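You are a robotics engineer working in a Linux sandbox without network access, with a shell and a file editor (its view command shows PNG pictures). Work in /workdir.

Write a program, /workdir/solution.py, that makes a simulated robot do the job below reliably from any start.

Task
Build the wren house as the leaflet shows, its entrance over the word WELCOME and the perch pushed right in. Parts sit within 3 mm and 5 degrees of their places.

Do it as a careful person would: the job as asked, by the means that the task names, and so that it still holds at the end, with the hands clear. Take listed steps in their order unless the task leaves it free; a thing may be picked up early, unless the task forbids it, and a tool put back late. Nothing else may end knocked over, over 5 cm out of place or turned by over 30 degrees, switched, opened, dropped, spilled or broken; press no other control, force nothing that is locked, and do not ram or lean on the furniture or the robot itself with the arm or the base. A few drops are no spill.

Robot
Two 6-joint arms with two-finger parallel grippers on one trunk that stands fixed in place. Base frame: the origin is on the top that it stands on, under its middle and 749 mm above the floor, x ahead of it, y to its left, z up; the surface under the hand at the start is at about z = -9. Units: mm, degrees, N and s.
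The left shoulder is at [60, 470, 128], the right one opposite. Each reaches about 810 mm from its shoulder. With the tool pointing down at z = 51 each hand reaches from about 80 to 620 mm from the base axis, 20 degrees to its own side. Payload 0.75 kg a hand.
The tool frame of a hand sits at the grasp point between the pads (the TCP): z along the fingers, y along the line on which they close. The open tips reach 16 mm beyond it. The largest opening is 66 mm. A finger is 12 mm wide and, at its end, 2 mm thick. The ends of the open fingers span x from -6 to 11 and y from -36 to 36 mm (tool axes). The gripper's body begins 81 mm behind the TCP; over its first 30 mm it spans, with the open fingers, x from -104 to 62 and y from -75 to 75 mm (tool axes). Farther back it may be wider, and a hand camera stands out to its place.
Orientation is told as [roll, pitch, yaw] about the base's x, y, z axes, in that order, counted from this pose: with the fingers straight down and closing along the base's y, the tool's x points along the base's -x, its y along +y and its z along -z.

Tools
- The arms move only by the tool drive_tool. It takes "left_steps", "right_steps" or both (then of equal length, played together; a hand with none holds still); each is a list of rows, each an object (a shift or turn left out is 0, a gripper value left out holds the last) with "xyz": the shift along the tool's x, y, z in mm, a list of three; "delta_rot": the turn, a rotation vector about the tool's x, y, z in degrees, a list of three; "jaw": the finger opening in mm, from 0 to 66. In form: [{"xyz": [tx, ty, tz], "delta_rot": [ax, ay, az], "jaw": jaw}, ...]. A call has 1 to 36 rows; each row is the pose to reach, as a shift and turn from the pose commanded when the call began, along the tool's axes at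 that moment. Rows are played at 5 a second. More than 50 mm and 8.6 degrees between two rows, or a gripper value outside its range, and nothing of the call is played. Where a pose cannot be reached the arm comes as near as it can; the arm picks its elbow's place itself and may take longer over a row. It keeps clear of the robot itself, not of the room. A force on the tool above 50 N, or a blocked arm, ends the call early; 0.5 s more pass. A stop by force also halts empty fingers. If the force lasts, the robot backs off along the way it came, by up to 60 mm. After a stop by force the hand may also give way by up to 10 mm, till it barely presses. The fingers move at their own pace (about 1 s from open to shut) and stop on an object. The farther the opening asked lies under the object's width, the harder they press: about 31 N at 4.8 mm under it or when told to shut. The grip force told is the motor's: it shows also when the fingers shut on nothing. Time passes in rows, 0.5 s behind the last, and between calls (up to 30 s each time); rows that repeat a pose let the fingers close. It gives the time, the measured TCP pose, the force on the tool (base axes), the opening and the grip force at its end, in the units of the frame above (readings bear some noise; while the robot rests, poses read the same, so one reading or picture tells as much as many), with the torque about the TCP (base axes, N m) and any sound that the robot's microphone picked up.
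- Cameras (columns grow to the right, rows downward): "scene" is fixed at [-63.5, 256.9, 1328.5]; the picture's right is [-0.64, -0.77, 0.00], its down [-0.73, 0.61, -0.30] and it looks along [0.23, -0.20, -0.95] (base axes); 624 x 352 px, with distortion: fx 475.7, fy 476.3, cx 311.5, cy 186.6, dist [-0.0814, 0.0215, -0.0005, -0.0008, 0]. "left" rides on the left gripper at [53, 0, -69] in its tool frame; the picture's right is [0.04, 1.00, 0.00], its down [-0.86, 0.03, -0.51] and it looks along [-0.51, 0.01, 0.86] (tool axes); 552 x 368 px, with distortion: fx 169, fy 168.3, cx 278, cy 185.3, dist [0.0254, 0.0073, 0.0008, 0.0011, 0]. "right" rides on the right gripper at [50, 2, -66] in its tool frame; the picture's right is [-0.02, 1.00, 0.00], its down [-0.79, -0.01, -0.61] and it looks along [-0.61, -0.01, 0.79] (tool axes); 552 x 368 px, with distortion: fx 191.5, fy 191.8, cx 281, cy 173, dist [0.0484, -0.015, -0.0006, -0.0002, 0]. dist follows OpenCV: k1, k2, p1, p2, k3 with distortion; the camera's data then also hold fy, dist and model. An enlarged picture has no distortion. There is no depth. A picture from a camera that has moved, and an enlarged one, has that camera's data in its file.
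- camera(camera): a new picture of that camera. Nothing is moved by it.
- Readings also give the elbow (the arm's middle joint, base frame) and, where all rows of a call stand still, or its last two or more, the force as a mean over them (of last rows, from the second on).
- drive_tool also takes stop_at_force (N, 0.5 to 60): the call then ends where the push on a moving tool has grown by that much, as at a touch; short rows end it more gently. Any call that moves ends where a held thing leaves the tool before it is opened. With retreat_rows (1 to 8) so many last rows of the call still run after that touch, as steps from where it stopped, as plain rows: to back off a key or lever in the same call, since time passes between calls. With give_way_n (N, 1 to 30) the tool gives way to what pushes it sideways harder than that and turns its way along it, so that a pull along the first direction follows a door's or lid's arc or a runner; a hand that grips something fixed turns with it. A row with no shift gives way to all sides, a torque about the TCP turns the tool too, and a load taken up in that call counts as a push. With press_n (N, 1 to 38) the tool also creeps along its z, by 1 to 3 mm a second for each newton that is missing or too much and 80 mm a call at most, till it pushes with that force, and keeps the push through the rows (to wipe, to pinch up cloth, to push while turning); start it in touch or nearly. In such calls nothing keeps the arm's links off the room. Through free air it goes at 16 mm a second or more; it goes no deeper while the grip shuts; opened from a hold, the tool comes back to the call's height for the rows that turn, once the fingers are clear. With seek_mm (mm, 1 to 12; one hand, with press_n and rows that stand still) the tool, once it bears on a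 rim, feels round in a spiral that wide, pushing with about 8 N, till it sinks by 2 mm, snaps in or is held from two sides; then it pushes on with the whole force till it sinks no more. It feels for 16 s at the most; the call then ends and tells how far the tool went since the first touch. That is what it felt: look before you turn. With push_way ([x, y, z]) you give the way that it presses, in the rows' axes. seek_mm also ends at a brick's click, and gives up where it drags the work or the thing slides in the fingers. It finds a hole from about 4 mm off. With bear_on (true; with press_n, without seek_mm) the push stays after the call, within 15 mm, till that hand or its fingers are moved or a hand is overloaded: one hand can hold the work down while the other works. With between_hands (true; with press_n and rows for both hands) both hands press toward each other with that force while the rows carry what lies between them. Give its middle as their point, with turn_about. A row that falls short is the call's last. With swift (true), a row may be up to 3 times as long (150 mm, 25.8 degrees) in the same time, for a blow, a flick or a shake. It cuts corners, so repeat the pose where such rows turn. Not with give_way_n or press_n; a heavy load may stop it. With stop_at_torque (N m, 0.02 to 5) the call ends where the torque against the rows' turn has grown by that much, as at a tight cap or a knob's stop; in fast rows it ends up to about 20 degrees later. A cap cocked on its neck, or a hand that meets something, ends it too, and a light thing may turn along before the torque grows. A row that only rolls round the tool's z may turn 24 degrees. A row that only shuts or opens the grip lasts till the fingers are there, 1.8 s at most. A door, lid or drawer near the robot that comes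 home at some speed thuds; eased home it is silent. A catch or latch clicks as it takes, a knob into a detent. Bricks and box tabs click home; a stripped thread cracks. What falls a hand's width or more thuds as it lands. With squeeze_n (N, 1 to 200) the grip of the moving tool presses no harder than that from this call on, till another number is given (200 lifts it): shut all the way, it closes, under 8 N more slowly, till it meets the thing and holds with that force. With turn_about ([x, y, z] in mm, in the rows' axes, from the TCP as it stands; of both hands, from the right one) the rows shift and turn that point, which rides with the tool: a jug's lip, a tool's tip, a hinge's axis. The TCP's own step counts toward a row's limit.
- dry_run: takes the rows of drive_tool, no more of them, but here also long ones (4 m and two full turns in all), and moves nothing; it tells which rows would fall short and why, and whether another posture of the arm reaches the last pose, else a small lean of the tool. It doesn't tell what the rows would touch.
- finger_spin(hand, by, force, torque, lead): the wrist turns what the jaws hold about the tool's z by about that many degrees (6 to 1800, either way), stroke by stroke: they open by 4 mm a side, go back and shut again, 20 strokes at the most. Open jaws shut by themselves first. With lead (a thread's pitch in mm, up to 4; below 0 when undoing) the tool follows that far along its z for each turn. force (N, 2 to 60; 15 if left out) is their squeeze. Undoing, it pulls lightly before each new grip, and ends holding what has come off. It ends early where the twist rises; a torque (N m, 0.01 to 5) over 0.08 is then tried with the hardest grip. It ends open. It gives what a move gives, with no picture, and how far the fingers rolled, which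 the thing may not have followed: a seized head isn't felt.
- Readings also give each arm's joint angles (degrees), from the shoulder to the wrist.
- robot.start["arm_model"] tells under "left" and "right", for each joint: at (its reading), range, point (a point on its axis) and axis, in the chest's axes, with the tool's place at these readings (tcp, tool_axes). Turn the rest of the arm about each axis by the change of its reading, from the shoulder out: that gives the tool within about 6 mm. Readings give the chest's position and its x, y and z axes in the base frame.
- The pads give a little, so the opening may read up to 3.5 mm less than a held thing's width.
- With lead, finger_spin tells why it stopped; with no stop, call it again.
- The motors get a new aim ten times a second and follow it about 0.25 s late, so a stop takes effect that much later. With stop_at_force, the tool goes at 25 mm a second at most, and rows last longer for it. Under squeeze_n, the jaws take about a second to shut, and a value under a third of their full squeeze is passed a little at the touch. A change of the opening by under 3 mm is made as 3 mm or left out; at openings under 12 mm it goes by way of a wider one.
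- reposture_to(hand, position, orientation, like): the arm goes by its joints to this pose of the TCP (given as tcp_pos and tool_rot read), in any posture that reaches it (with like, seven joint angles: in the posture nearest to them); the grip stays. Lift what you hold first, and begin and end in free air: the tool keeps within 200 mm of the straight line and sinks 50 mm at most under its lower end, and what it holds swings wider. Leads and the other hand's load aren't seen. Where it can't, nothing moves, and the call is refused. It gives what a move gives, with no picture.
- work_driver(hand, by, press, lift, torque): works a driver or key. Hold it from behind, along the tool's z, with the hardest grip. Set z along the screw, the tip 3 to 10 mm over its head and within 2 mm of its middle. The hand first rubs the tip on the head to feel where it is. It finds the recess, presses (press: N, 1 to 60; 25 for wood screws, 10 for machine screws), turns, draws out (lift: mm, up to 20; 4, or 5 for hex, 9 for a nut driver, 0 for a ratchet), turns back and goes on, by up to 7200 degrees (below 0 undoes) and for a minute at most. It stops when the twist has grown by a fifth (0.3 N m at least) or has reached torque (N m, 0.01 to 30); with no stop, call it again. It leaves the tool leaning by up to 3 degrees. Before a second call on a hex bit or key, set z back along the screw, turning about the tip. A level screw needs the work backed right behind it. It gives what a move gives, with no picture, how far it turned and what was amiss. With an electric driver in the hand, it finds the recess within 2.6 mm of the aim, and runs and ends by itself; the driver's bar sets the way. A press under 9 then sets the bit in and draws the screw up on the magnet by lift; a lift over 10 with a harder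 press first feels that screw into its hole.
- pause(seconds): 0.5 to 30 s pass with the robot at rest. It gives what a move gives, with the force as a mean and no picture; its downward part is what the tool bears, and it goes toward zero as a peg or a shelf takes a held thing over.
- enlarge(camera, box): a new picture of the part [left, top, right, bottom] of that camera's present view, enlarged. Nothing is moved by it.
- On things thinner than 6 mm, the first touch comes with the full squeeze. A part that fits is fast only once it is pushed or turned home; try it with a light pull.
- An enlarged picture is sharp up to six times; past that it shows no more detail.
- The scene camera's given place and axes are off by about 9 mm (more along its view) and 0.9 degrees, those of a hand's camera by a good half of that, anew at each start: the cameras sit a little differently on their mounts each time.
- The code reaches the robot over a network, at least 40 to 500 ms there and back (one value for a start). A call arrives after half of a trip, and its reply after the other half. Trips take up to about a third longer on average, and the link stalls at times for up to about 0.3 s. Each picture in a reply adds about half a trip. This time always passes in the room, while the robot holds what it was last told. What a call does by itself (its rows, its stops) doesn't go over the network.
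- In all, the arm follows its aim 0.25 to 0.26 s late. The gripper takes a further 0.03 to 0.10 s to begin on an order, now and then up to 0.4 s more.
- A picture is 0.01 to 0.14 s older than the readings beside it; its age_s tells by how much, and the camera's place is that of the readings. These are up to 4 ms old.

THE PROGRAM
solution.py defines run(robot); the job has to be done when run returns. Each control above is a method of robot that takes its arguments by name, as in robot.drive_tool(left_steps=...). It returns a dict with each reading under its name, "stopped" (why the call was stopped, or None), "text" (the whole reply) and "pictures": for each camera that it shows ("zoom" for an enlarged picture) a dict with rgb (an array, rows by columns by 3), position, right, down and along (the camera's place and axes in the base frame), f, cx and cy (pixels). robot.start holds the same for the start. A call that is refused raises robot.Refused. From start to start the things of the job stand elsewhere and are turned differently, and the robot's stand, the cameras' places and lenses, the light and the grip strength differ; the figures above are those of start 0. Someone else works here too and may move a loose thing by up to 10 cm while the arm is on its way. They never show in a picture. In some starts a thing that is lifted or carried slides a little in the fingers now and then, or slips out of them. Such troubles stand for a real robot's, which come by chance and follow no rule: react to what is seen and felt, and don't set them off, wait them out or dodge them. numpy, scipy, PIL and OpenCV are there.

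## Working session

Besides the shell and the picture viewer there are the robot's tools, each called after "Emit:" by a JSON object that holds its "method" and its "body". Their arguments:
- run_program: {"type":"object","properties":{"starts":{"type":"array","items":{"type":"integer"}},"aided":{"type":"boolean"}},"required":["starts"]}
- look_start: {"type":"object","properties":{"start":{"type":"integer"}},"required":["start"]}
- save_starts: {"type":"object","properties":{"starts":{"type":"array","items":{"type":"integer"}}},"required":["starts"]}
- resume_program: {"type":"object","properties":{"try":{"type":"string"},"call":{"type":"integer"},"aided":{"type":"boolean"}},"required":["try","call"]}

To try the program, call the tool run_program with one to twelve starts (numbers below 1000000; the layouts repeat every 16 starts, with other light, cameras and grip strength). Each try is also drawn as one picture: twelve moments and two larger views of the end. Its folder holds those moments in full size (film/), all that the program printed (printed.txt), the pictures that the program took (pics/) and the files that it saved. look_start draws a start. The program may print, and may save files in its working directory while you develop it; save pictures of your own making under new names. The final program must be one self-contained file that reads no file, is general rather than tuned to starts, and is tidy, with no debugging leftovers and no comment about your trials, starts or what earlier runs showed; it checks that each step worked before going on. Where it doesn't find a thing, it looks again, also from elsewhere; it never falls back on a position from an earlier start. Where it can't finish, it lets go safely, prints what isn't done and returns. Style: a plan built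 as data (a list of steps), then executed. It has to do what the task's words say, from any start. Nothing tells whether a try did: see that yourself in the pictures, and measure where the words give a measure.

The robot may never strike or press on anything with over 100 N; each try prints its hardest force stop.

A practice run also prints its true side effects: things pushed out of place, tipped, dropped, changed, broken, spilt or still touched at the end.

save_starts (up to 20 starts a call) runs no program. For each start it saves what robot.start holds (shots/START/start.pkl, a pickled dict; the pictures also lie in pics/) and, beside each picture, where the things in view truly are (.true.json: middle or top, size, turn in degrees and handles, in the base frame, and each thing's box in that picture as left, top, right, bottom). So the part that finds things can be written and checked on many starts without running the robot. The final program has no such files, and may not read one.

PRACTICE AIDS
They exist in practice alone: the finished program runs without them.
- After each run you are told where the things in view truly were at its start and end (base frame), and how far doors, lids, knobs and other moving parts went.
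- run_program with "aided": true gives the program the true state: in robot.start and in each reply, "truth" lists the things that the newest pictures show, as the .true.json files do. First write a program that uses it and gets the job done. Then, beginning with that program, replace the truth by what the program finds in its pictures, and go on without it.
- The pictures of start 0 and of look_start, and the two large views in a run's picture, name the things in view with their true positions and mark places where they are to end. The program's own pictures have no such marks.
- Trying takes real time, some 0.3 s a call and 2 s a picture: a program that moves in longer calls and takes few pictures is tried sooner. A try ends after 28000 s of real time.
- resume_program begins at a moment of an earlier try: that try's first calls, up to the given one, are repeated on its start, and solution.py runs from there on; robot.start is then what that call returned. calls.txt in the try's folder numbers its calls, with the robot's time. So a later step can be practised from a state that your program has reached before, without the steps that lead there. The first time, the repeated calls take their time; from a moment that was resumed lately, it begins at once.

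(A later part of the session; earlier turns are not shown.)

View /workdir/pics/a.png

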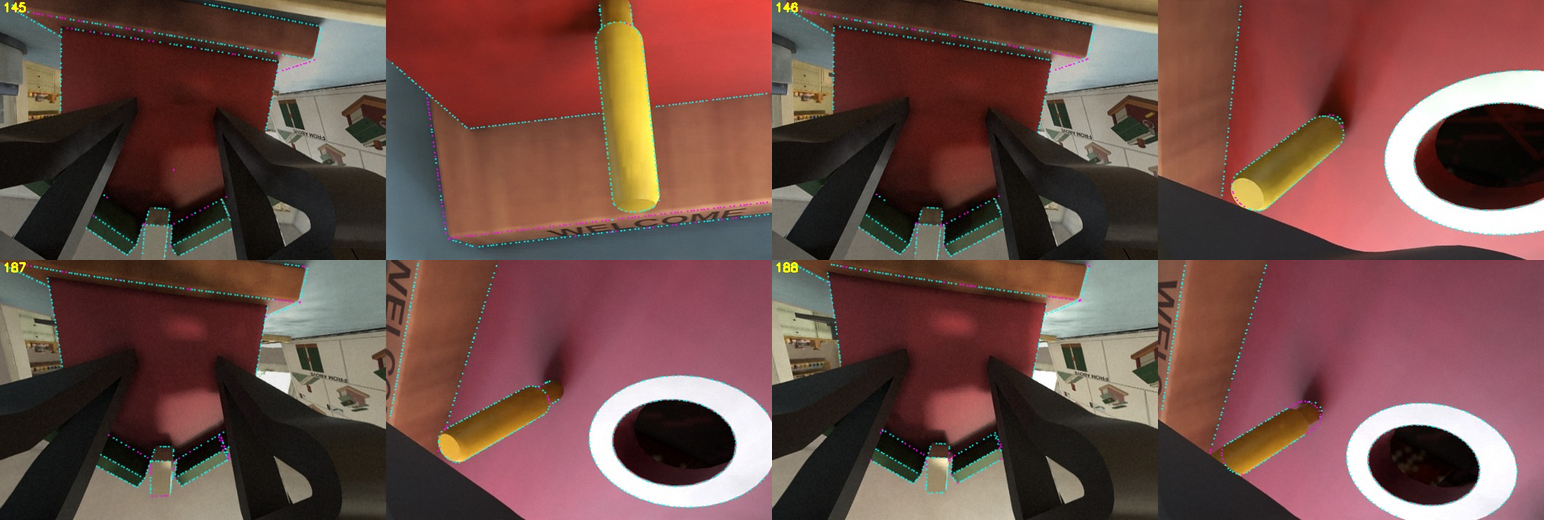

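```bash
cd /workdir && ls && wc -l src/*.py && cat build.sh
```

```text
ba2.pkl
build.sh
cal27.pkl
calfit.py
calfit2.py
camposes.py
dev
fitshape.py
gf.py
gv.py
kin.py
l.sh
lay.py
lib0.py
mont.py
old
pics
pshapes.py
runs
s.sh
shots
solution.py
src
src_023
start0
v.sh
  178 src/a_geom.py
   95 src/b_parts.py
  127 src/c_arm.py
   86 src/d_vision.py
  386 src/e_world.py
  260 src/f_survey.py
  154 src/g_plan.py
  546 src/h_job.py
 1832 total
#!/bin/bash
# usage: build.sh [last_step] [run_dir step]   |  build.sh final
cd /workdir
if [ "$1" = final ]; then cat src/*.py > solution.py; exit; fi
R=None; [ -n "$2" ] && R="('$2',$3)" && grep "STEP $3 \|END" runs/$2/log.txt | head -1
{ cat src/*.py; echo "LAST=${1:-99};RESUME=$R"; cat dev/hook.py; } > solution.py
python3 -c "import ast;ast.parse(open('solution.py').read())"
```

```bash
cd /workdir && cat src/h_job.py
```

```text
# ---------------------------------------------------------------- the plan

@dataclass(eq=False)
class Seat:
    """Where a part goes, and how. Lengths are those of the kit at its nominal size."""
    kind: str
    place: np.ndarray                   # its pose when home, in the floor's frame
    hosts: tuple                        # the parts that take it, besides the floor
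    lips: list                          # the points of it that go in first
    knobs: list                         # where to press to get each of these home
    way: tuple = ((16, 0), (7.5, 0))    # its stations on the way in: how far before home, and how far aside
    short: float = 0.                   # it is let go this far before home, where the fingers would be in the way
    leeway: float = 0.55                # how exactly it has to be lined up
    sense: int = -1                     # which way along its own z it goes in
    tight: bool = False                 # it takes a firm push, with the other hand behind the house


Step = namedtuple("Step", "title action seat")


def gable_seat(kind, end):
    return Seat(kind, shift(y=MIDDLE + end * HALF_SPAN) @ turn(z=90 + 90 * end), (), [(-30, 0, 0), (30, 0, 0)],
                [(0, 0, 112)] * 2, ((18, 0), (9.5, 0)))


def board_seat(side, height):
    """It comes down between the roof pegs, which centre it, and then goes against the grooves' higher, inner walls."""
    way = tuple((z - height, aside) for z, aside in ((100, 4), (88.7, 4), (88.7, -1.3), (82, -1.6)))
    return Seat("board", shift(54 * side, MIDDLE, height) @ turn(z=-90 * side), GABLES, [(-51, 0, 0), (51, 0, 0)],
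                [(-20, 0, 40), (20, 0, 40)], way, 0 if height else 10)


def slat_seat(side, distance, short):
    return Seat("slat", shift(y=MIDDLE) @ on_slope(side, distance), GABLES, [(0, -HALF_SPAN, 0), (0, HALF_SPAN, 0)],
                [(0, -38, 9), (0, 38, 9)], short=short)


BEAM_SEAT = Seat("beam", shift(0, MIDDLE, 107) @ turn(z=90), GABLES, [(-56.5, 0, 5), (56.5, 0, 5)],
                 [(-45, 0, 30), (45, 0, 30)], ((15, 0), (7, 0), (1, 0)), leeway=0.4)
POT_SEAT = Seat("pot", shift(0, MIDDLE, 137), ("beam",), [(0, 0, 0)], [(0, 9, 36)])
PERCH_SEAT = Seat("perch", shift(0, MIDDLE - HALF_SPAN - 8, PERCH_HEIGHT) @ turn(x=-90), ("entrance gable",),
                  [(0, 0, TENON)], [(0, 0, -42)], ((19, 0), (10.5, 0)), short=6, leeway=0.4, sense=1, tight=True)

PLAN = [
    Step("find the parts", "survey", None),
    Step("lay the floor within reach of both hands", "lay_floor", None),
    Step("plain gable onto the back pegs", "fit", gable_seat("plain gable", 1)),
    Step("entrance gable onto the pegs over WELCOME", "fit", gable_seat("entrance gable", -1)),
    Step("first lower side board", "fit", board_seat(1, 0)),
    Step("second lower side board", "fit", board_seat(-1, 0)),
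    Step("first upper side board", "fit", board_seat(-1, 40)),
    Step("second upper side board", "fit", board_seat(1, 40)),
    Step("ridge beam", "fit", BEAM_SEAT),
    Step("first lower roof slat", "fit", slat_seat(1, LOWER_PEG, 0)),
    Step("second lower roof slat", "fit", slat_seat(-1, LOWER_PEG, 0)),
    Step("first upper roof slat", "fit", slat_seat(-1, UPPER_PEG, 8)),
    Step("second upper roof slat", "fit", slat_seat(1, UPPER_PEG, 8)),
    Step("chimney pot", "fit", POT_SEAT),
    Step("perch, pushed right in", "fit", PERCH_SEAT),
    Step("look the house over", "inspect", None),
]

# How a part is held: spots for the fingertips, the axes across and into it, its thickness there, the tool's
# leans (best first), and the turns about its middle that leave it the same.
Hold = namedtuple("Hold", "spots across down thickness leans twins")
LEANS, HALF_TURNS = (0, 10, -10, 20, -20, 30, -30, 40, -40), [rot(), rot(z=180), rot(x=180), rot(y=180)]
ANY_TURN = [rot(z=angle) for angle in range(0, 360, 30)]
GABLE_HOLD = Hold([(0, 0, 98)], (0, 1, 0), (0, 0, -1), 16, LEANS, [rot()])
HOLDS = {"plain gable": GABLE_HOLD, "entrance gable": GABLE_HOLD,
         "board": Hold([(x, 0, 28) for x in (0, 9, -9, 18, -18)], (0, 1, 0), (0, 0, -1), 10, LEANS, HALF_TURNS),
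         "beam": Hold([(0, 0, 16)], (0, 1, 0), (0, 0, -1), 14, LEANS, HALF_TURNS[:2]),
         "slat": Hold([(0, y, 3.7) for y in (0, 12, -12)], (1, 0, 0), (0, 0, -1), 40, LEANS, HALF_TURNS),
         "pot": Hold([(0, 0, 16)], (0, 1, 0), (0, 0, -1), 23, LEANS, ANY_TURN),
         "perch": Hold([(0, 1, -26)], (1, 0, 0), (0, 1, 0), 12, (45, -45, 35, -35, 55, -55), ANY_TURN)}
Grasp = namedtuple("Grasp", "cost pilot part twin grip jaw seat_twin")


def tip_touches(leans):
    return [turn(y=lean) @ pose(-FINGERTIP) for lean in leans]


BACK_TOUCHES = [turn(x=57 * side) @ shift(-2.7, -9.6 * side, 1.7) for side in (-1, 1)]     # with a shut finger's flat back

# Views of the first survey for the left hand: the spot looked at, the slant of the view and the roll about it.
SURVEY = [((300, 250), (0.3, -0.1), 20), ((420, 260), (0, -0.35), 90), ((430, 260), (-0.25, 0), 165),
          ((290, 260), (-0.3, -0.2), 130), ((430, 260), (0.5, 0), -10), ((370, 260), (0, 0.35), -85),
          ((230, 60), (0.1, -0.3), -20), ((380, 0), (0.45, -0.3), 30), ((370, 0), (0, -0.45), 100)]
SURVEY_BOX = (138, 20, 414, 204)


class Builder:
    """Carries out the steps of the plan."""

    def __init__(self, robot):
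        self.world = World(robot)
        self.left, self.right = self.pilots = [Pilot(self.world, hand) for hand in self.world.hands]
        self.floor = self.free_ground = self.grasp = self.backer = None
        self.fitted, self.lost = {}, []

    def other(self, pilot):
        return self.right if pilot is self.left else self.left

    def sized(self, T):
        return pose(T[:3, 3] * self.world.scale(), T[:3, :3])

    def twins(self, kind):
        middle = SHAPES[kind].middle * self.world.scale()
        return [pose(middle, R) @ pose(-middle) for R in HOLDS[kind].twins]

    # ---- finding things

    def park(self, pilot):
        pilot.travel(hand_pose((290, 500 * pilot.arm.sign, 230), (0, 0, 0)))

    def tour(self):
        pictures = []
        self.park(self.right)
        for pilot in self.pilots:
            mirror = np.array([1, pilot.arm.sign, 1])
            for spot, slant, roll in SURVEY:
                pilot.travel(pilot.viewpoint(mirror * (*spot, 20), mirror * (*slant, -1), 300, roll * pilot.arm.sign))
                pictures += [pilot.picture(), pilot.picture(box=SURVEY_BOX)]
            self.park(pilot)
        return pictures

    def survey(self, _):
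        world, pictures = self.world, self.tour()
        if not world.parts:
            calibrate(world.belief, pictures[::2])
            for hand in world.hands:
                hand.cast = colour_cast([picture for picture in pictures[::2] if picture.hand is hand])
        take_stock(world, pictures)
        missing = Counter(["floor"] + [step.seat.kind for step in PLAN if step.seat]) - Counter(p.kind for p in world.parts)
        if missing:
            raise Trouble("not found: " + ", ".join(missing))
        self.floor = next(part for part in world.parts if part.kind == "floor")
        world.table = self.floor.pose()[2, 3] - FLOOR_THICKNESS * world.scale()
        chart = Chart(pictures)
        world.fixtures += leaflet(chart, self.floor.pose()[:3, 3], world.table)
        self.free_ground = free_ground(chart, self.floor.solid(), world.table)

    def look(self, pilots, points, doubts):
        """Takes a picture of some points with each pilot and follows the doubted parts in them."""
        return self.world.track([pilot.picture(None if pilot is self.backer else points) for pilot in pilots], doubts)

    def check(self, pilots, part, doubt=1.):
        """Looks at a part and tells whether it shows."""
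        return self.look(pilots, part.solid().outward(part.shape.hull), {part: doubt})[part] > 0.45

    def station(self, pilot, target, directions, distances, avoid=()):
        """Brings a camera to the first of these views that it can take with room to spare."""
        obstacles = pilot.obstacles() + list(avoid)
        for direction, distance in product(directions, distances):
            poses = [pilot.viewpoint(target, direction, distance, roll) for roll in range(0, 360, 20)]
            for T in sorted(poses, key=lambda T: pilot.length(pilot.arm.q, pilot.hand.joints_for(T))):
                q = pilot.hand.joints_for(T)
                if pilot.arm.room(q) > 4 and pilot.clearance(q, obstacles) >= pilot.MARGIN:
                    return pilot.travel(T)
        raise Trouble(f"the {pilot.arm.side} hand finds no place to look from")

    def look_round(self, pilot, spot, slants, distance):
        pictures = []
        for slant in slants:
            with suppress(Trouble):
                self.station(pilot, spot, [(*slant, -1)], (distance, distance + 50))
                pictures += [pilot.picture(), pilot.picture(box=SURVEY_BOX)]
        return pictures

    def refind(self, part):
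        """Looks for a part that isn't where it was believed: first nearby, then everywhere."""
        world, spot = self.world, np.r_[part.solid().middle[:2], 20]
        pilot = self.left if spot[1] > 0 else self.right
        _, _, _, rests, heights = next(row for row in STOCK if part.kind in row[1])
        pictures = self.look_round(pilot, spot, [(0.35, 0), (0, 0.35), (-0.35, 0), (0, -0.35)], 290)
        for everywhere in (False, True):
            pictures += self.tour() if everywhere else []
            found = pictures and find_again(world, pictures, part, rests, heights)
            if found:
                return
        raise Trouble(f"the {part.kind} is lost")

    # ---- taking things

    def grips(self, kind):
        hold = HOLDS[kind]
        for (k, spot), lean, flip in product(enumerate(hold.spots), hold.leans, (1, -1)):
            across = flip * np.array(hold.across)
            tips = self.sized(pose(spot, np.c_[np.cross(across, hold.down), across, hold.down]))
            yield 0.1 * abs(abs(lean) - hold.leans[0]) + 0.8 * ((k + 1) // 2), tips @ turn(y=lean) @ pose(-FINGERTIP)

    def awkwardness(self, pilot, tools, jaw, obstacles):
        """A price for joints near their limits and for tight places, at these tool poses."""
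        joints = [pilot.hand.joints_for(T) for T in tools]
        room = min(map(pilot.arm.room, joints))
        if room < 0:
            return np.inf
        solids = [pilot.hand.solids(q, jaw) for q in joints]
        fingers = min(least_gap(s[:2], obstacles, 8.) for s in solids)
        body = min(least_gap(s[2:], obstacles, 16.) for s in solids)
        body = min([body] + [s[2].outward(PALM.hull)[:, 2].min() - self.world.table - RACK_HEIGHT for s in solids])
        strain = 0.25 * max(16 - room, 0) + 0.07 * max(60 - min(q[2] for q in joints), 0)
        return strain + 3 * max(2.5 - fingers, 0) + 0.3 * (8 - fingers) + 0.15 * (16 - body + max(8 - body, 0) ** 2)

    def grasps(self, pilot, parts, seat):
        thickness, goal = HOLDS[seat.kind].thickness * self.world.scale(), self.floor.pose() @ self.sized(seat.place)
        backs = (seat.short + 1, seat.way[0][0] / 2 + seat.short, seat.way[0][0] + 21)
        house = pilot.obstacles(other_arm=False)
        around = {part: pilot.obstacles([part], other_arm=False) for part in parts}
        best = np.inf
        for cost, grip in sorted(self.grips(seat.kind), key=lambda g: g[0]):
            if cost > best:
                return
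            fitting, seat_twin = min(((self.awkwardness(pilot, [goal @ shift(z=-seat.sense * back) @ twin @ grip for back in backs],
                                                        thickness + 8, house) + 10 * (1 + (goal @ twin @ grip)[2, 2]), twin)
                                      for twin in self.twins(seat.kind) if (goal @ twin @ grip)[2, 2] < 0), key=lambda f: f[0])
            for part, twin, spare in product(parts, self.twins(seat.kind), (20, 12, 7)):
                tool = part.pose() @ twin @ grip
                if abs(tool[2, 1]) < 0.25 and tool[2, 2] < -0.5 and cost + fitting + 20 / spare < best:
                    taking = self.awkwardness(pilot, [moved(tool, UP * up) for up in (0, 25, 60)], thickness + spare, around[part])
                    total = cost + fitting + taking + 20 / spare
                    best = min(best, total)
                    yield Grasp(total, pilot, part, twin, grip, thickness + spare, seat_twin)

    def choose(self, seat):
        parts = [part for part in self.world.parts if part.kind == seat.kind and part.bearer is None]
        grasps = [grasp for pilot in self.pilots for grasp in self.grasps(pilot, parts, seat) if grasp.cost < 40]
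        if not grasps:
            raise Trouble(f"no hand can take the {seat.kind} to its place")
        return min(grasps, key=lambda grasp: grasp.cost)

    def take(self, pilot, part, grip, jaw, thickness):
        """Shuts a hand on a part, having seen at each stage that it is still there."""
        pilot.travel(moved(part.pose() @ grip, UP * 55))
        pilot.arm.grip(max(jaw, 40))
        for up, doubt in ((55, 4), (27, 1), (0, 1)):
            if not self.check([pilot], part, doubt):
                pilot.slide(moved(pilot.hand.pose(), UP * (60 - up)))
                self.refind(part)
                raise Trouble(f"the {part.kind} had been moved")
            if up == 55:
                pilot.arm.grip(jaw)
                pilot.slide(moved(part.pose() @ grip, UP * 27))
            elif up:
                pilot.approach(moved(part.pose() @ grip, UP * up), FINGERTIP, UP, 0.3 + (jaw - thickness) / 25)
                pilot.advance(part.pose() @ grip, FINGERTIP, -UP, 3)
        pilot.arm.relax()
        pilot.arm.grip(0)
        if not -4 < pilot.arm.width - thickness < 2.5:
            pilot.arm.grip(jaw)
            pilot.slide(moved(pilot.hand.pose(), UP * 60))
            self.refind(part)
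            raise Trouble(f"the fingers missed the {part.kind}")
        held = inv(pilot.hand.pose()) @ part.pose()
        error = delta(pose(FINGERTIP), held @ grip @ pose(FINGERTIP)) * (1, 0, 1, 0, 1, 0)
        part.put(pilot.hand, nudge(pose(FINGERTIP), error) @ pose(-FINGERTIP) @ inv(grip), GRIPPED, pose(FINGERTIP))
        for neighbour in self.world.parts:
            if neighbour.bearer is None:
                neighbour.loosen(2 * NUDGED)

    # ---- the floor

    def floor_site(self):
        def cost(T):
            cells = ((apply(T, self.floor.shape.skin * self.world.scale()) - origin)[:, :2] / Chart.STEP).astype(int)
            room = min(self.free_ground[cells[:, 0], cells[:, 1]].min(), 20)
            return 0.15 * abs(T[0, 3] - 255) + 0.1 * abs(T[1, 3]) + 0.2 * abs(heading(T)) - room

        origin, z = plan_grid(Chart.STEP, 0)[0, 0], self.world.table + FLOOR_THICKNESS * self.world.scale()
        return min((pose((x, y, z), rot(z=angle)) for x in range(225, 340, 10) for y in range(-90, 91, 5)
                    for angle in range(-9, 10, 3)), key=cost)

    def peg_grasps(self, site):
        for pilot, (x, y), flip in product(self.pilots, FLOOR_PEGS, (1, -1)):
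            across = flip * unit((x, y, 0))
            grip = self.sized(pose((x, y, 1.5), np.c_[np.cross(across, -UP), across, -UP])) @ pose(-FINGERTIP)
            tools = [moved(T @ grip, UP * up) for T in (self.floor.pose(), site) for up in (0, 60)]
            cost = self.awkwardness(pilot, tools, 24, pilot.obstacles([self.floor], other_arm=False)) + 0.2 * np.hypot(x, y)
            cost += pilot.length(pilot.hand.joints_for(tools[0]), pilot.hand.joints_for(tools[2])) / 200
            yield Grasp(cost, pilot, self.floor, pose(), grip, 24, pose())

    def lay_floor(self, _):
        floor, site = self.floor, self.floor_site()
        grasp = min(self.peg_grasps(site), key=lambda grasp: grasp.cost)
        pilot, watcher = grasp.pilot, self.other(grasp.pilot)
        self.station(watcher, site[:3, 3], [(0, -watcher.arm.sign, -0.8)], (330, 380))
        self.take(pilot, floor, grasp.grip, grasp.jaw, 2 * PEG_RADIUS)
        pilot.slide(moved(pilot.hand.pose(), UP * 40))
        self.check(self.pilots, floor)
        pilot.travel(moved(site @ inv(floor.local()), UP * 35), 20)
        self.check(self.pilots, floor)
        pilot.slide(site @ inv(floor.local()), 6)
        pilot.advance(site @ inv(floor.local()), FINGERTIP, -UP, 1)
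        pilot.arm.relax()
        pilot.arm.grip(grasp.jaw)
        floor.put(None, site, RESTING)
        pilot.slide(moved(pilot.hand.pose(), UP * 60))
        if not self.check(self.pilots, floor):
            self.refind(floor)
        if (np.array(apart(floor.pose(), site)) > (15, 8)).any():
            raise Trouble("the floor didn't come to lie where it should")

    # ---- fitting parts

    def goal(self, seat, back=0., aside=0.):
        """A part's pose so far before home; it follows the play of the parts that take it."""
        T = self.floor.pose() @ self.sized(seat.place @ shift(z=-seat.sense * back))
        hosts = [(part.pose(), self.floor.pose() @ self.sized(s.place)) for s, part in self.fitted.items() if s.kind in seat.hosts]
        if hosts:
            lips = apply(T, np.array(seat.lips) * self.world.scale())
            nearest = [min(hosts, key=lambda host: np.linalg.norm(host[0][:3, 3] - lip)) for lip in lips]
            there = np.array([apply(seen @ inv(meant), lip) for (seen, meant), lip in zip(nearest, lips)])
            spin = np.degrees(np.cross(unit(lips[-1] - lips[0]), unit(there[-1] - there[0])))
            T = nudge(T, np.r_[(there - lips).mean(0), spin])
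        return T @ shift(y=aside)

    def lips(self, part, seat):
        """Where the points that go in first are against home, in the seat's axes; z counts backward."""
        points = np.array(seat.lips) * self.world.scale()
        return (apply(inv(self.goal(seat)) @ part.pose(), points) - points) * (1, 1, -seat.sense)

    def to_go(self, part, seat):
        return self.lips(part, seat)[:, 2].max() / self.world.scale()

    def slant(self, part, seat):
        return np.ptp(self.lips(part, seat)[:, 2])

    def watch(self, part, seat, slip=0.3, shove=1.):
        """Looks with both hands at a part and its seat."""
        mouth = apply(self.goal(seat, seat.way[1][0] + 4), np.array(seat.lips)[:, None] + box(-25, 25, -25, 25, -20, 20))
        points = np.vstack([part.solid().outward(part.shape.hull), *mouth])
        shown = self.look(self.pilots, points, {self.floor: shove, part: slip})
        if shown[self.floor] < 0.45 and not (self.backer and self.grasp):
            self.lost += [self.floor] * (not self.fitted)
            raise Trouble("the house doesn't show where it should")
        if shown[part] < 0.4:
            raise Trouble(f"the {part.kind} doesn't show where it should")

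    def post_watcher(self, pilot, seat, tools):
        """Brings the other hand to where it sees the seat and is out of the way of the tool at these poses."""
        self.stand_down()
        watcher, side = self.other(pilot), np.sign(seat.place[0, 3] + 0.1)
        directions = [(-side * slant, -watcher.arm.sign, -0.5) for slant in (0.25, 0, -0.25)]
        if seat.tight:
            directions = [(x, y, z) for z in (-0.8, -1.3, -2) for y in (0.4, 0.2, 0) for x in (1, -1)] + directions
        self.station(watcher, apply(self.goal(seat, seat.way[1][0] + 4), np.mean(seat.lips, 0)), directions @ self.floor.pose()[:3, :3].T,
                     (230, 270, 320), [solid for T in tools for solid in pilot.hand.solids(pilot.joints(T), 40)])

    def poke(self, pilots, T, touches, jaw, but):
        """The hand and tool pose that best touch T's origin in one of these ways, coming along its z."""
        def cost(option):
            pilot, tool = option
            tools = [moved(tool, -T[:3, 2] * back) for back in (0, 25)]
            return self.awkwardness(pilot, tools, jaw, obstacles) - 10 * tool[:3, 2] @ T[:3, 2] + 3 * tool[2, 2]

        obstacles = pilots[0].obstacles(but, other_arm=False)
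        return min(((pilot, T @ turn(z=roll) @ touch) for pilot in pilots for roll in range(0, 360, 30) for touch in touches), key=cost)

    def back_up(self, backer):
        """Sets a hand's fingertips against the back of the house, opposite the perch."""
        wall = self.floor.pose() @ self.sized(shift(0, MIDDLE + HALF_SPAN + 8, PERCH_HEIGHT) @ turn(x=90))
        _, tool = self.poke([backer], wall @ shift(z=-3), tip_touches((27, -27, 35, -35, 45, -45)), 50, [])
        self.stand_down()
        backer.travel(moved(tool, -wall[:3, 2] * 30))
        backer.arm.grip(50)
        backer.slide(tool, 4)
        self.backer = backer

    def stand_down(self):
        backer, self.backer = self.backer, None
        if backer:
            backer.slide(moved(backer.hand.pose(), self.floor.pose()[:3, 1] * 35))

    def enter(self, pilot, part, seat, offset):
        """Lines a part up, with an offset, and takes it through its stations; tells whether it went."""
        def tool(back, aside):
            return self.goal(seat, back, aside) @ pose(offset) @ inv(part.local())

        axes, lip = self.goal(seat)[:3, :3], apply(part.local(), np.mean(seat.lips, 0) * self.world.scale())
        for _ in range(4):
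            before = pilot.arm.aim
            pilot.approach(tool(*seat.way[0]), lip, -seat.sense * axes[:, 2], seat.leeway, axes[:, 1])
            if pilot.arm.aim is before:
                break
            self.watch(part, seat, 0.15)
        for (_, was), (back, aside) in zip(seat.way, seat.way[1:]):
            if aside != was:
                pilot.slide(tool(back, aside), 3)
            pilot.advance(tool(back + (aside != was), aside), lip, seat.sense * axes[:, 2])
            self.watch(part, seat, 0.5, 2.)
            if self.to_go(part, seat) > back + 2.5 and self.slant(part, seat) < 2.5:
                self.urge(pilot, tool(max(back - 2.5, seat.short - 1), aside), seat, 1)
                self.watch(part, seat, 0.5, 2.)
            if self.to_go(part, seat) > back + 2.5 or self.slant(part, seat) > 3.5:
                return False
        return True

    def urge(self, pilot, tool, seat, effort):
        """Presses on toward a pose of the tool; into a tight seat, with the other hand pressing back."""
        axes = self.goal(seat)[:3, :3]
        if not seat.tight:
            return pilot.press(tool, axes, min(effort, 2))
        force, backer = axes[:, 2] * seat.sense * (3 + 4 * effort), self.backer.arm
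        start, end, stand = pilot.arm.q, pilot.joints(tool), backer.q
        for share in (0.25, 0.5, 0.75, 1):
            pilot.arm.lean(start + share * (end - start), share * force, np.clip((end - start) / 0.2, -1, 1))
            backer.lean(stand, -share * force)
        end, stand = pilot.arm.q, backer.q
        for share in (0.5, 0):
            pilot.arm.lean(end, share * force)
            backer.lean(stand, -share * force)

    def insert(self, pilot, part, seat):
        """Takes a held part into its seat."""
        first, aside = seat.way[0]
        self.post_watcher(pilot, seat, [self.goal(seat, back) @ inv(part.local()) for back in (0, first + 21)])
        pilot.travel(self.goal(seat, first + 18, aside) @ inv(part.local()), 30)
        self.watch(part, seat, 1.)
        offset = np.zeros(3)
        for tries in range(8):
            pilot.slide(self.goal(seat, first + 6, aside) @ inv(part.local()), 6)
            self.watch(part, seat, 0.3, 1. + bool(tries))
            if seat.tight:
                self.back_up(self.other(pilot))
                self.watch(part, seat, 0.1, 2.)
            if self.enter(pilot, part, seat, offset):
                break
            sunk = -self.lips(part, seat)[:, 2] @ (seat.lips - np.mean(seat.lips, 0))
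            offset = 0.15 * tries * rot(z=137.5 * tries)[1] + (seat.kind == "board") * np.clip(sunk / 200, -0.6, 0.6)
            pilot.slide(moved(pilot.hand.pose(), -seat.sense * self.goal(seat)[:3, 2] * (first + 8 - self.lips(part, seat)[:, 2].min())))
        else:
            raise Trouble(f"the {part.kind} won't go in")
        for effort in range(3):
            if self.to_go(part, seat) < seat.short * 1.3 + 1.2 or self.slant(part, seat) > 10:
                break
            self.urge(pilot, self.goal(seat, seat.short - 1 if seat.short else -1 - 2 * effort) @ inv(part.local()), seat, effort)
            self.watch(part, seat, 0.5, 2.)

    def settle(self, part, seat, back):
        """Believes a part in its seat, about so far before home."""
        part.put(self.floor, inv(self.floor.pose()) @ self.goal(seat, back), SEATED + back * np.array([0, 0, 1.3, 0.4, 0.4, 0]),
                 self.sized(seat.place))

    def let_go(self, pilot, part, seat):
        pilot.arm.relax()
        pilot.arm.grip(pilot.arm.width + 8)
        self.settle(part, seat, max(self.to_go(part, seat), 0) / (1 if seat.tight else 3))
        self.fitted[seat], self.grasp = part, None
        pilot.slide(moved(pilot.hand.pose(), -seat.sense * self.goal(seat)[:3, 2] * 40))

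    def tamp(self, part, seat, effort):
        """Presses with shut fingers on the end of a part that isn't home."""
        knob = self.sized(pose(seat.knobs[self.lips(part, seat)[:, 2].argmax()], rot(x=90 - 90 * seat.sense)))
        pilots = [pilot for pilot in self.pilots if pilot is not self.backer]
        pilot, tool = self.poke(pilots, self.goal(seat) @ knob, BACK_TOUCHES if seat.tight else tip_touches(LEANS[:5]), 0, [part])
        back = -seat.sense * self.goal(seat)[:3, 2]
        start = moved(tool, back * (self.to_go(part, seat) + 30))
        if seat.tight:
            self.back_up(self.other(pilot))
        else:
            self.post_watcher(pilot, seat, [tool, start])
        pilot.travel(start)
        pilot.arm.grip(0)
        pilot.slide(moved(tool, back * (self.to_go(part, seat) + 2)), 6)
        self.urge(pilot, moved(tool, -back * (1 + 2 * effort)), seat, 3 + 1.5 * effort if seat.tight else effort)
        pilot.slide(start)
        pilot.arm.grip(10 if seat.tight else 40)

    def fit(self, seat):
        if seat not in self.fitted:
            if not self.grasp:
                grasp = self.choose(seat)
                self.take(grasp.pilot, grasp.part, grasp.twin @ grasp.grip, grasp.jaw, HOLDS[seat.kind].thickness * self.world.scale())
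                grasp.part.put(grasp.pilot.hand, grasp.part.local() @ grasp.twin @ inv(grasp.seat_twin), GRIPPED, pose(FINGERTIP))
                self.grasp = grasp
                grasp.pilot.slide(moved(grasp.pilot.hand.pose(), UP * 45))
            self.insert(self.grasp.pilot, self.grasp.part, seat)
            self.let_go(self.grasp.pilot, self.grasp.part, seat)
        part = self.fitted[seat]
        self.watch(part, seat, 0.3, 2.)
        for effort in range(3):
            if self.to_go(part, seat) < (0.6 if seat.tight else 1.3):
                break
            self.tamp(part, seat, effort)
            self.settle(part, seat, self.to_go(part, seat) / 2)
            self.watch(part, seat, 0.3, 4.)
        if self.to_go(part, seat) > 1.5:
            raise Trouble(f"the {part.kind} won't go home")

    def inspect(self, _):
        """Looks at the finished house from four sides."""
        self.stand_down()
        for slant in (0.7, -0.7):
            for pilot in self.pilots:
                directions = [(slant * k, -pilot.arm.sign, -0.5) for k in (1, 0.7, 0.4, 0)] @ self.floor.pose()[:3, :3].T
                self.station(pilot, apply(self.floor.pose(), (0, MIDDLE, 70)), directions, (270, 320))
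            self.look(self.pilots, np.vstack([part.solid().outward(part.shape.hull) for part in self.world.parts]), {self.floor: 6})
        for seat, part in self.fitted.items():
            middle = pose(part.shape.middle)
            mm, degrees = apart(part.pose() @ middle, self.floor.pose() @ self.sized(seat.place) @ middle)
            if mm > 2.5 or degrees > 4:
                raise Trouble(f"the {part.kind} sits {mm:.1f} mm and {degrees:.1f} degrees off")

    # ---- when something has gone wrong

    def recover(self):
        """Finds again what has left the fingers or its place."""
        for pilot in self.pilots:
            for part in pilot.load():
                pilot.arm.grip(0)
                if pilot.arm.width < 2.5:
                    part.put(None, moved(part.pose(), UP * (self.world.table - part.solid().middle[2])), RESTING)
                    self.lost.append(part)
                    self.grasp = None
                    pilot.slide(moved(pilot.hand.pose(), UP * 60))
                    pilot.arm.grip(40)
        while self.lost:
            self.refind(self.lost[-1])
            self.lost.pop()

    def carry_out(self, step):
        """Does a step, trying again after trouble; tells what stood in the way if it can't be done."""
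        for _ in range(5):
            try:
                self.recover()
                return getattr(self, step.action)(step.seat)
            except (Trouble, self.world.robot.Refused) as trouble:
                obstacle = str(trouble)
        return obstacle

    def withdraw(self):
        for pilot in self.pilots:
            with suppress(Trouble, self.world.robot.Refused):
                self.stand_down()
                self.park(pilot)


def run(robot):
    builder = Builder(robot)
    for done, step in enumerate(PLAN):
        obstacle = builder.carry_out(step)
        if obstacle:
            print(f"Stopped: {obstacle}. Not done: " + "; ".join(step.title for step in PLAN[done:]))
            break
    builder.withdraw()
```

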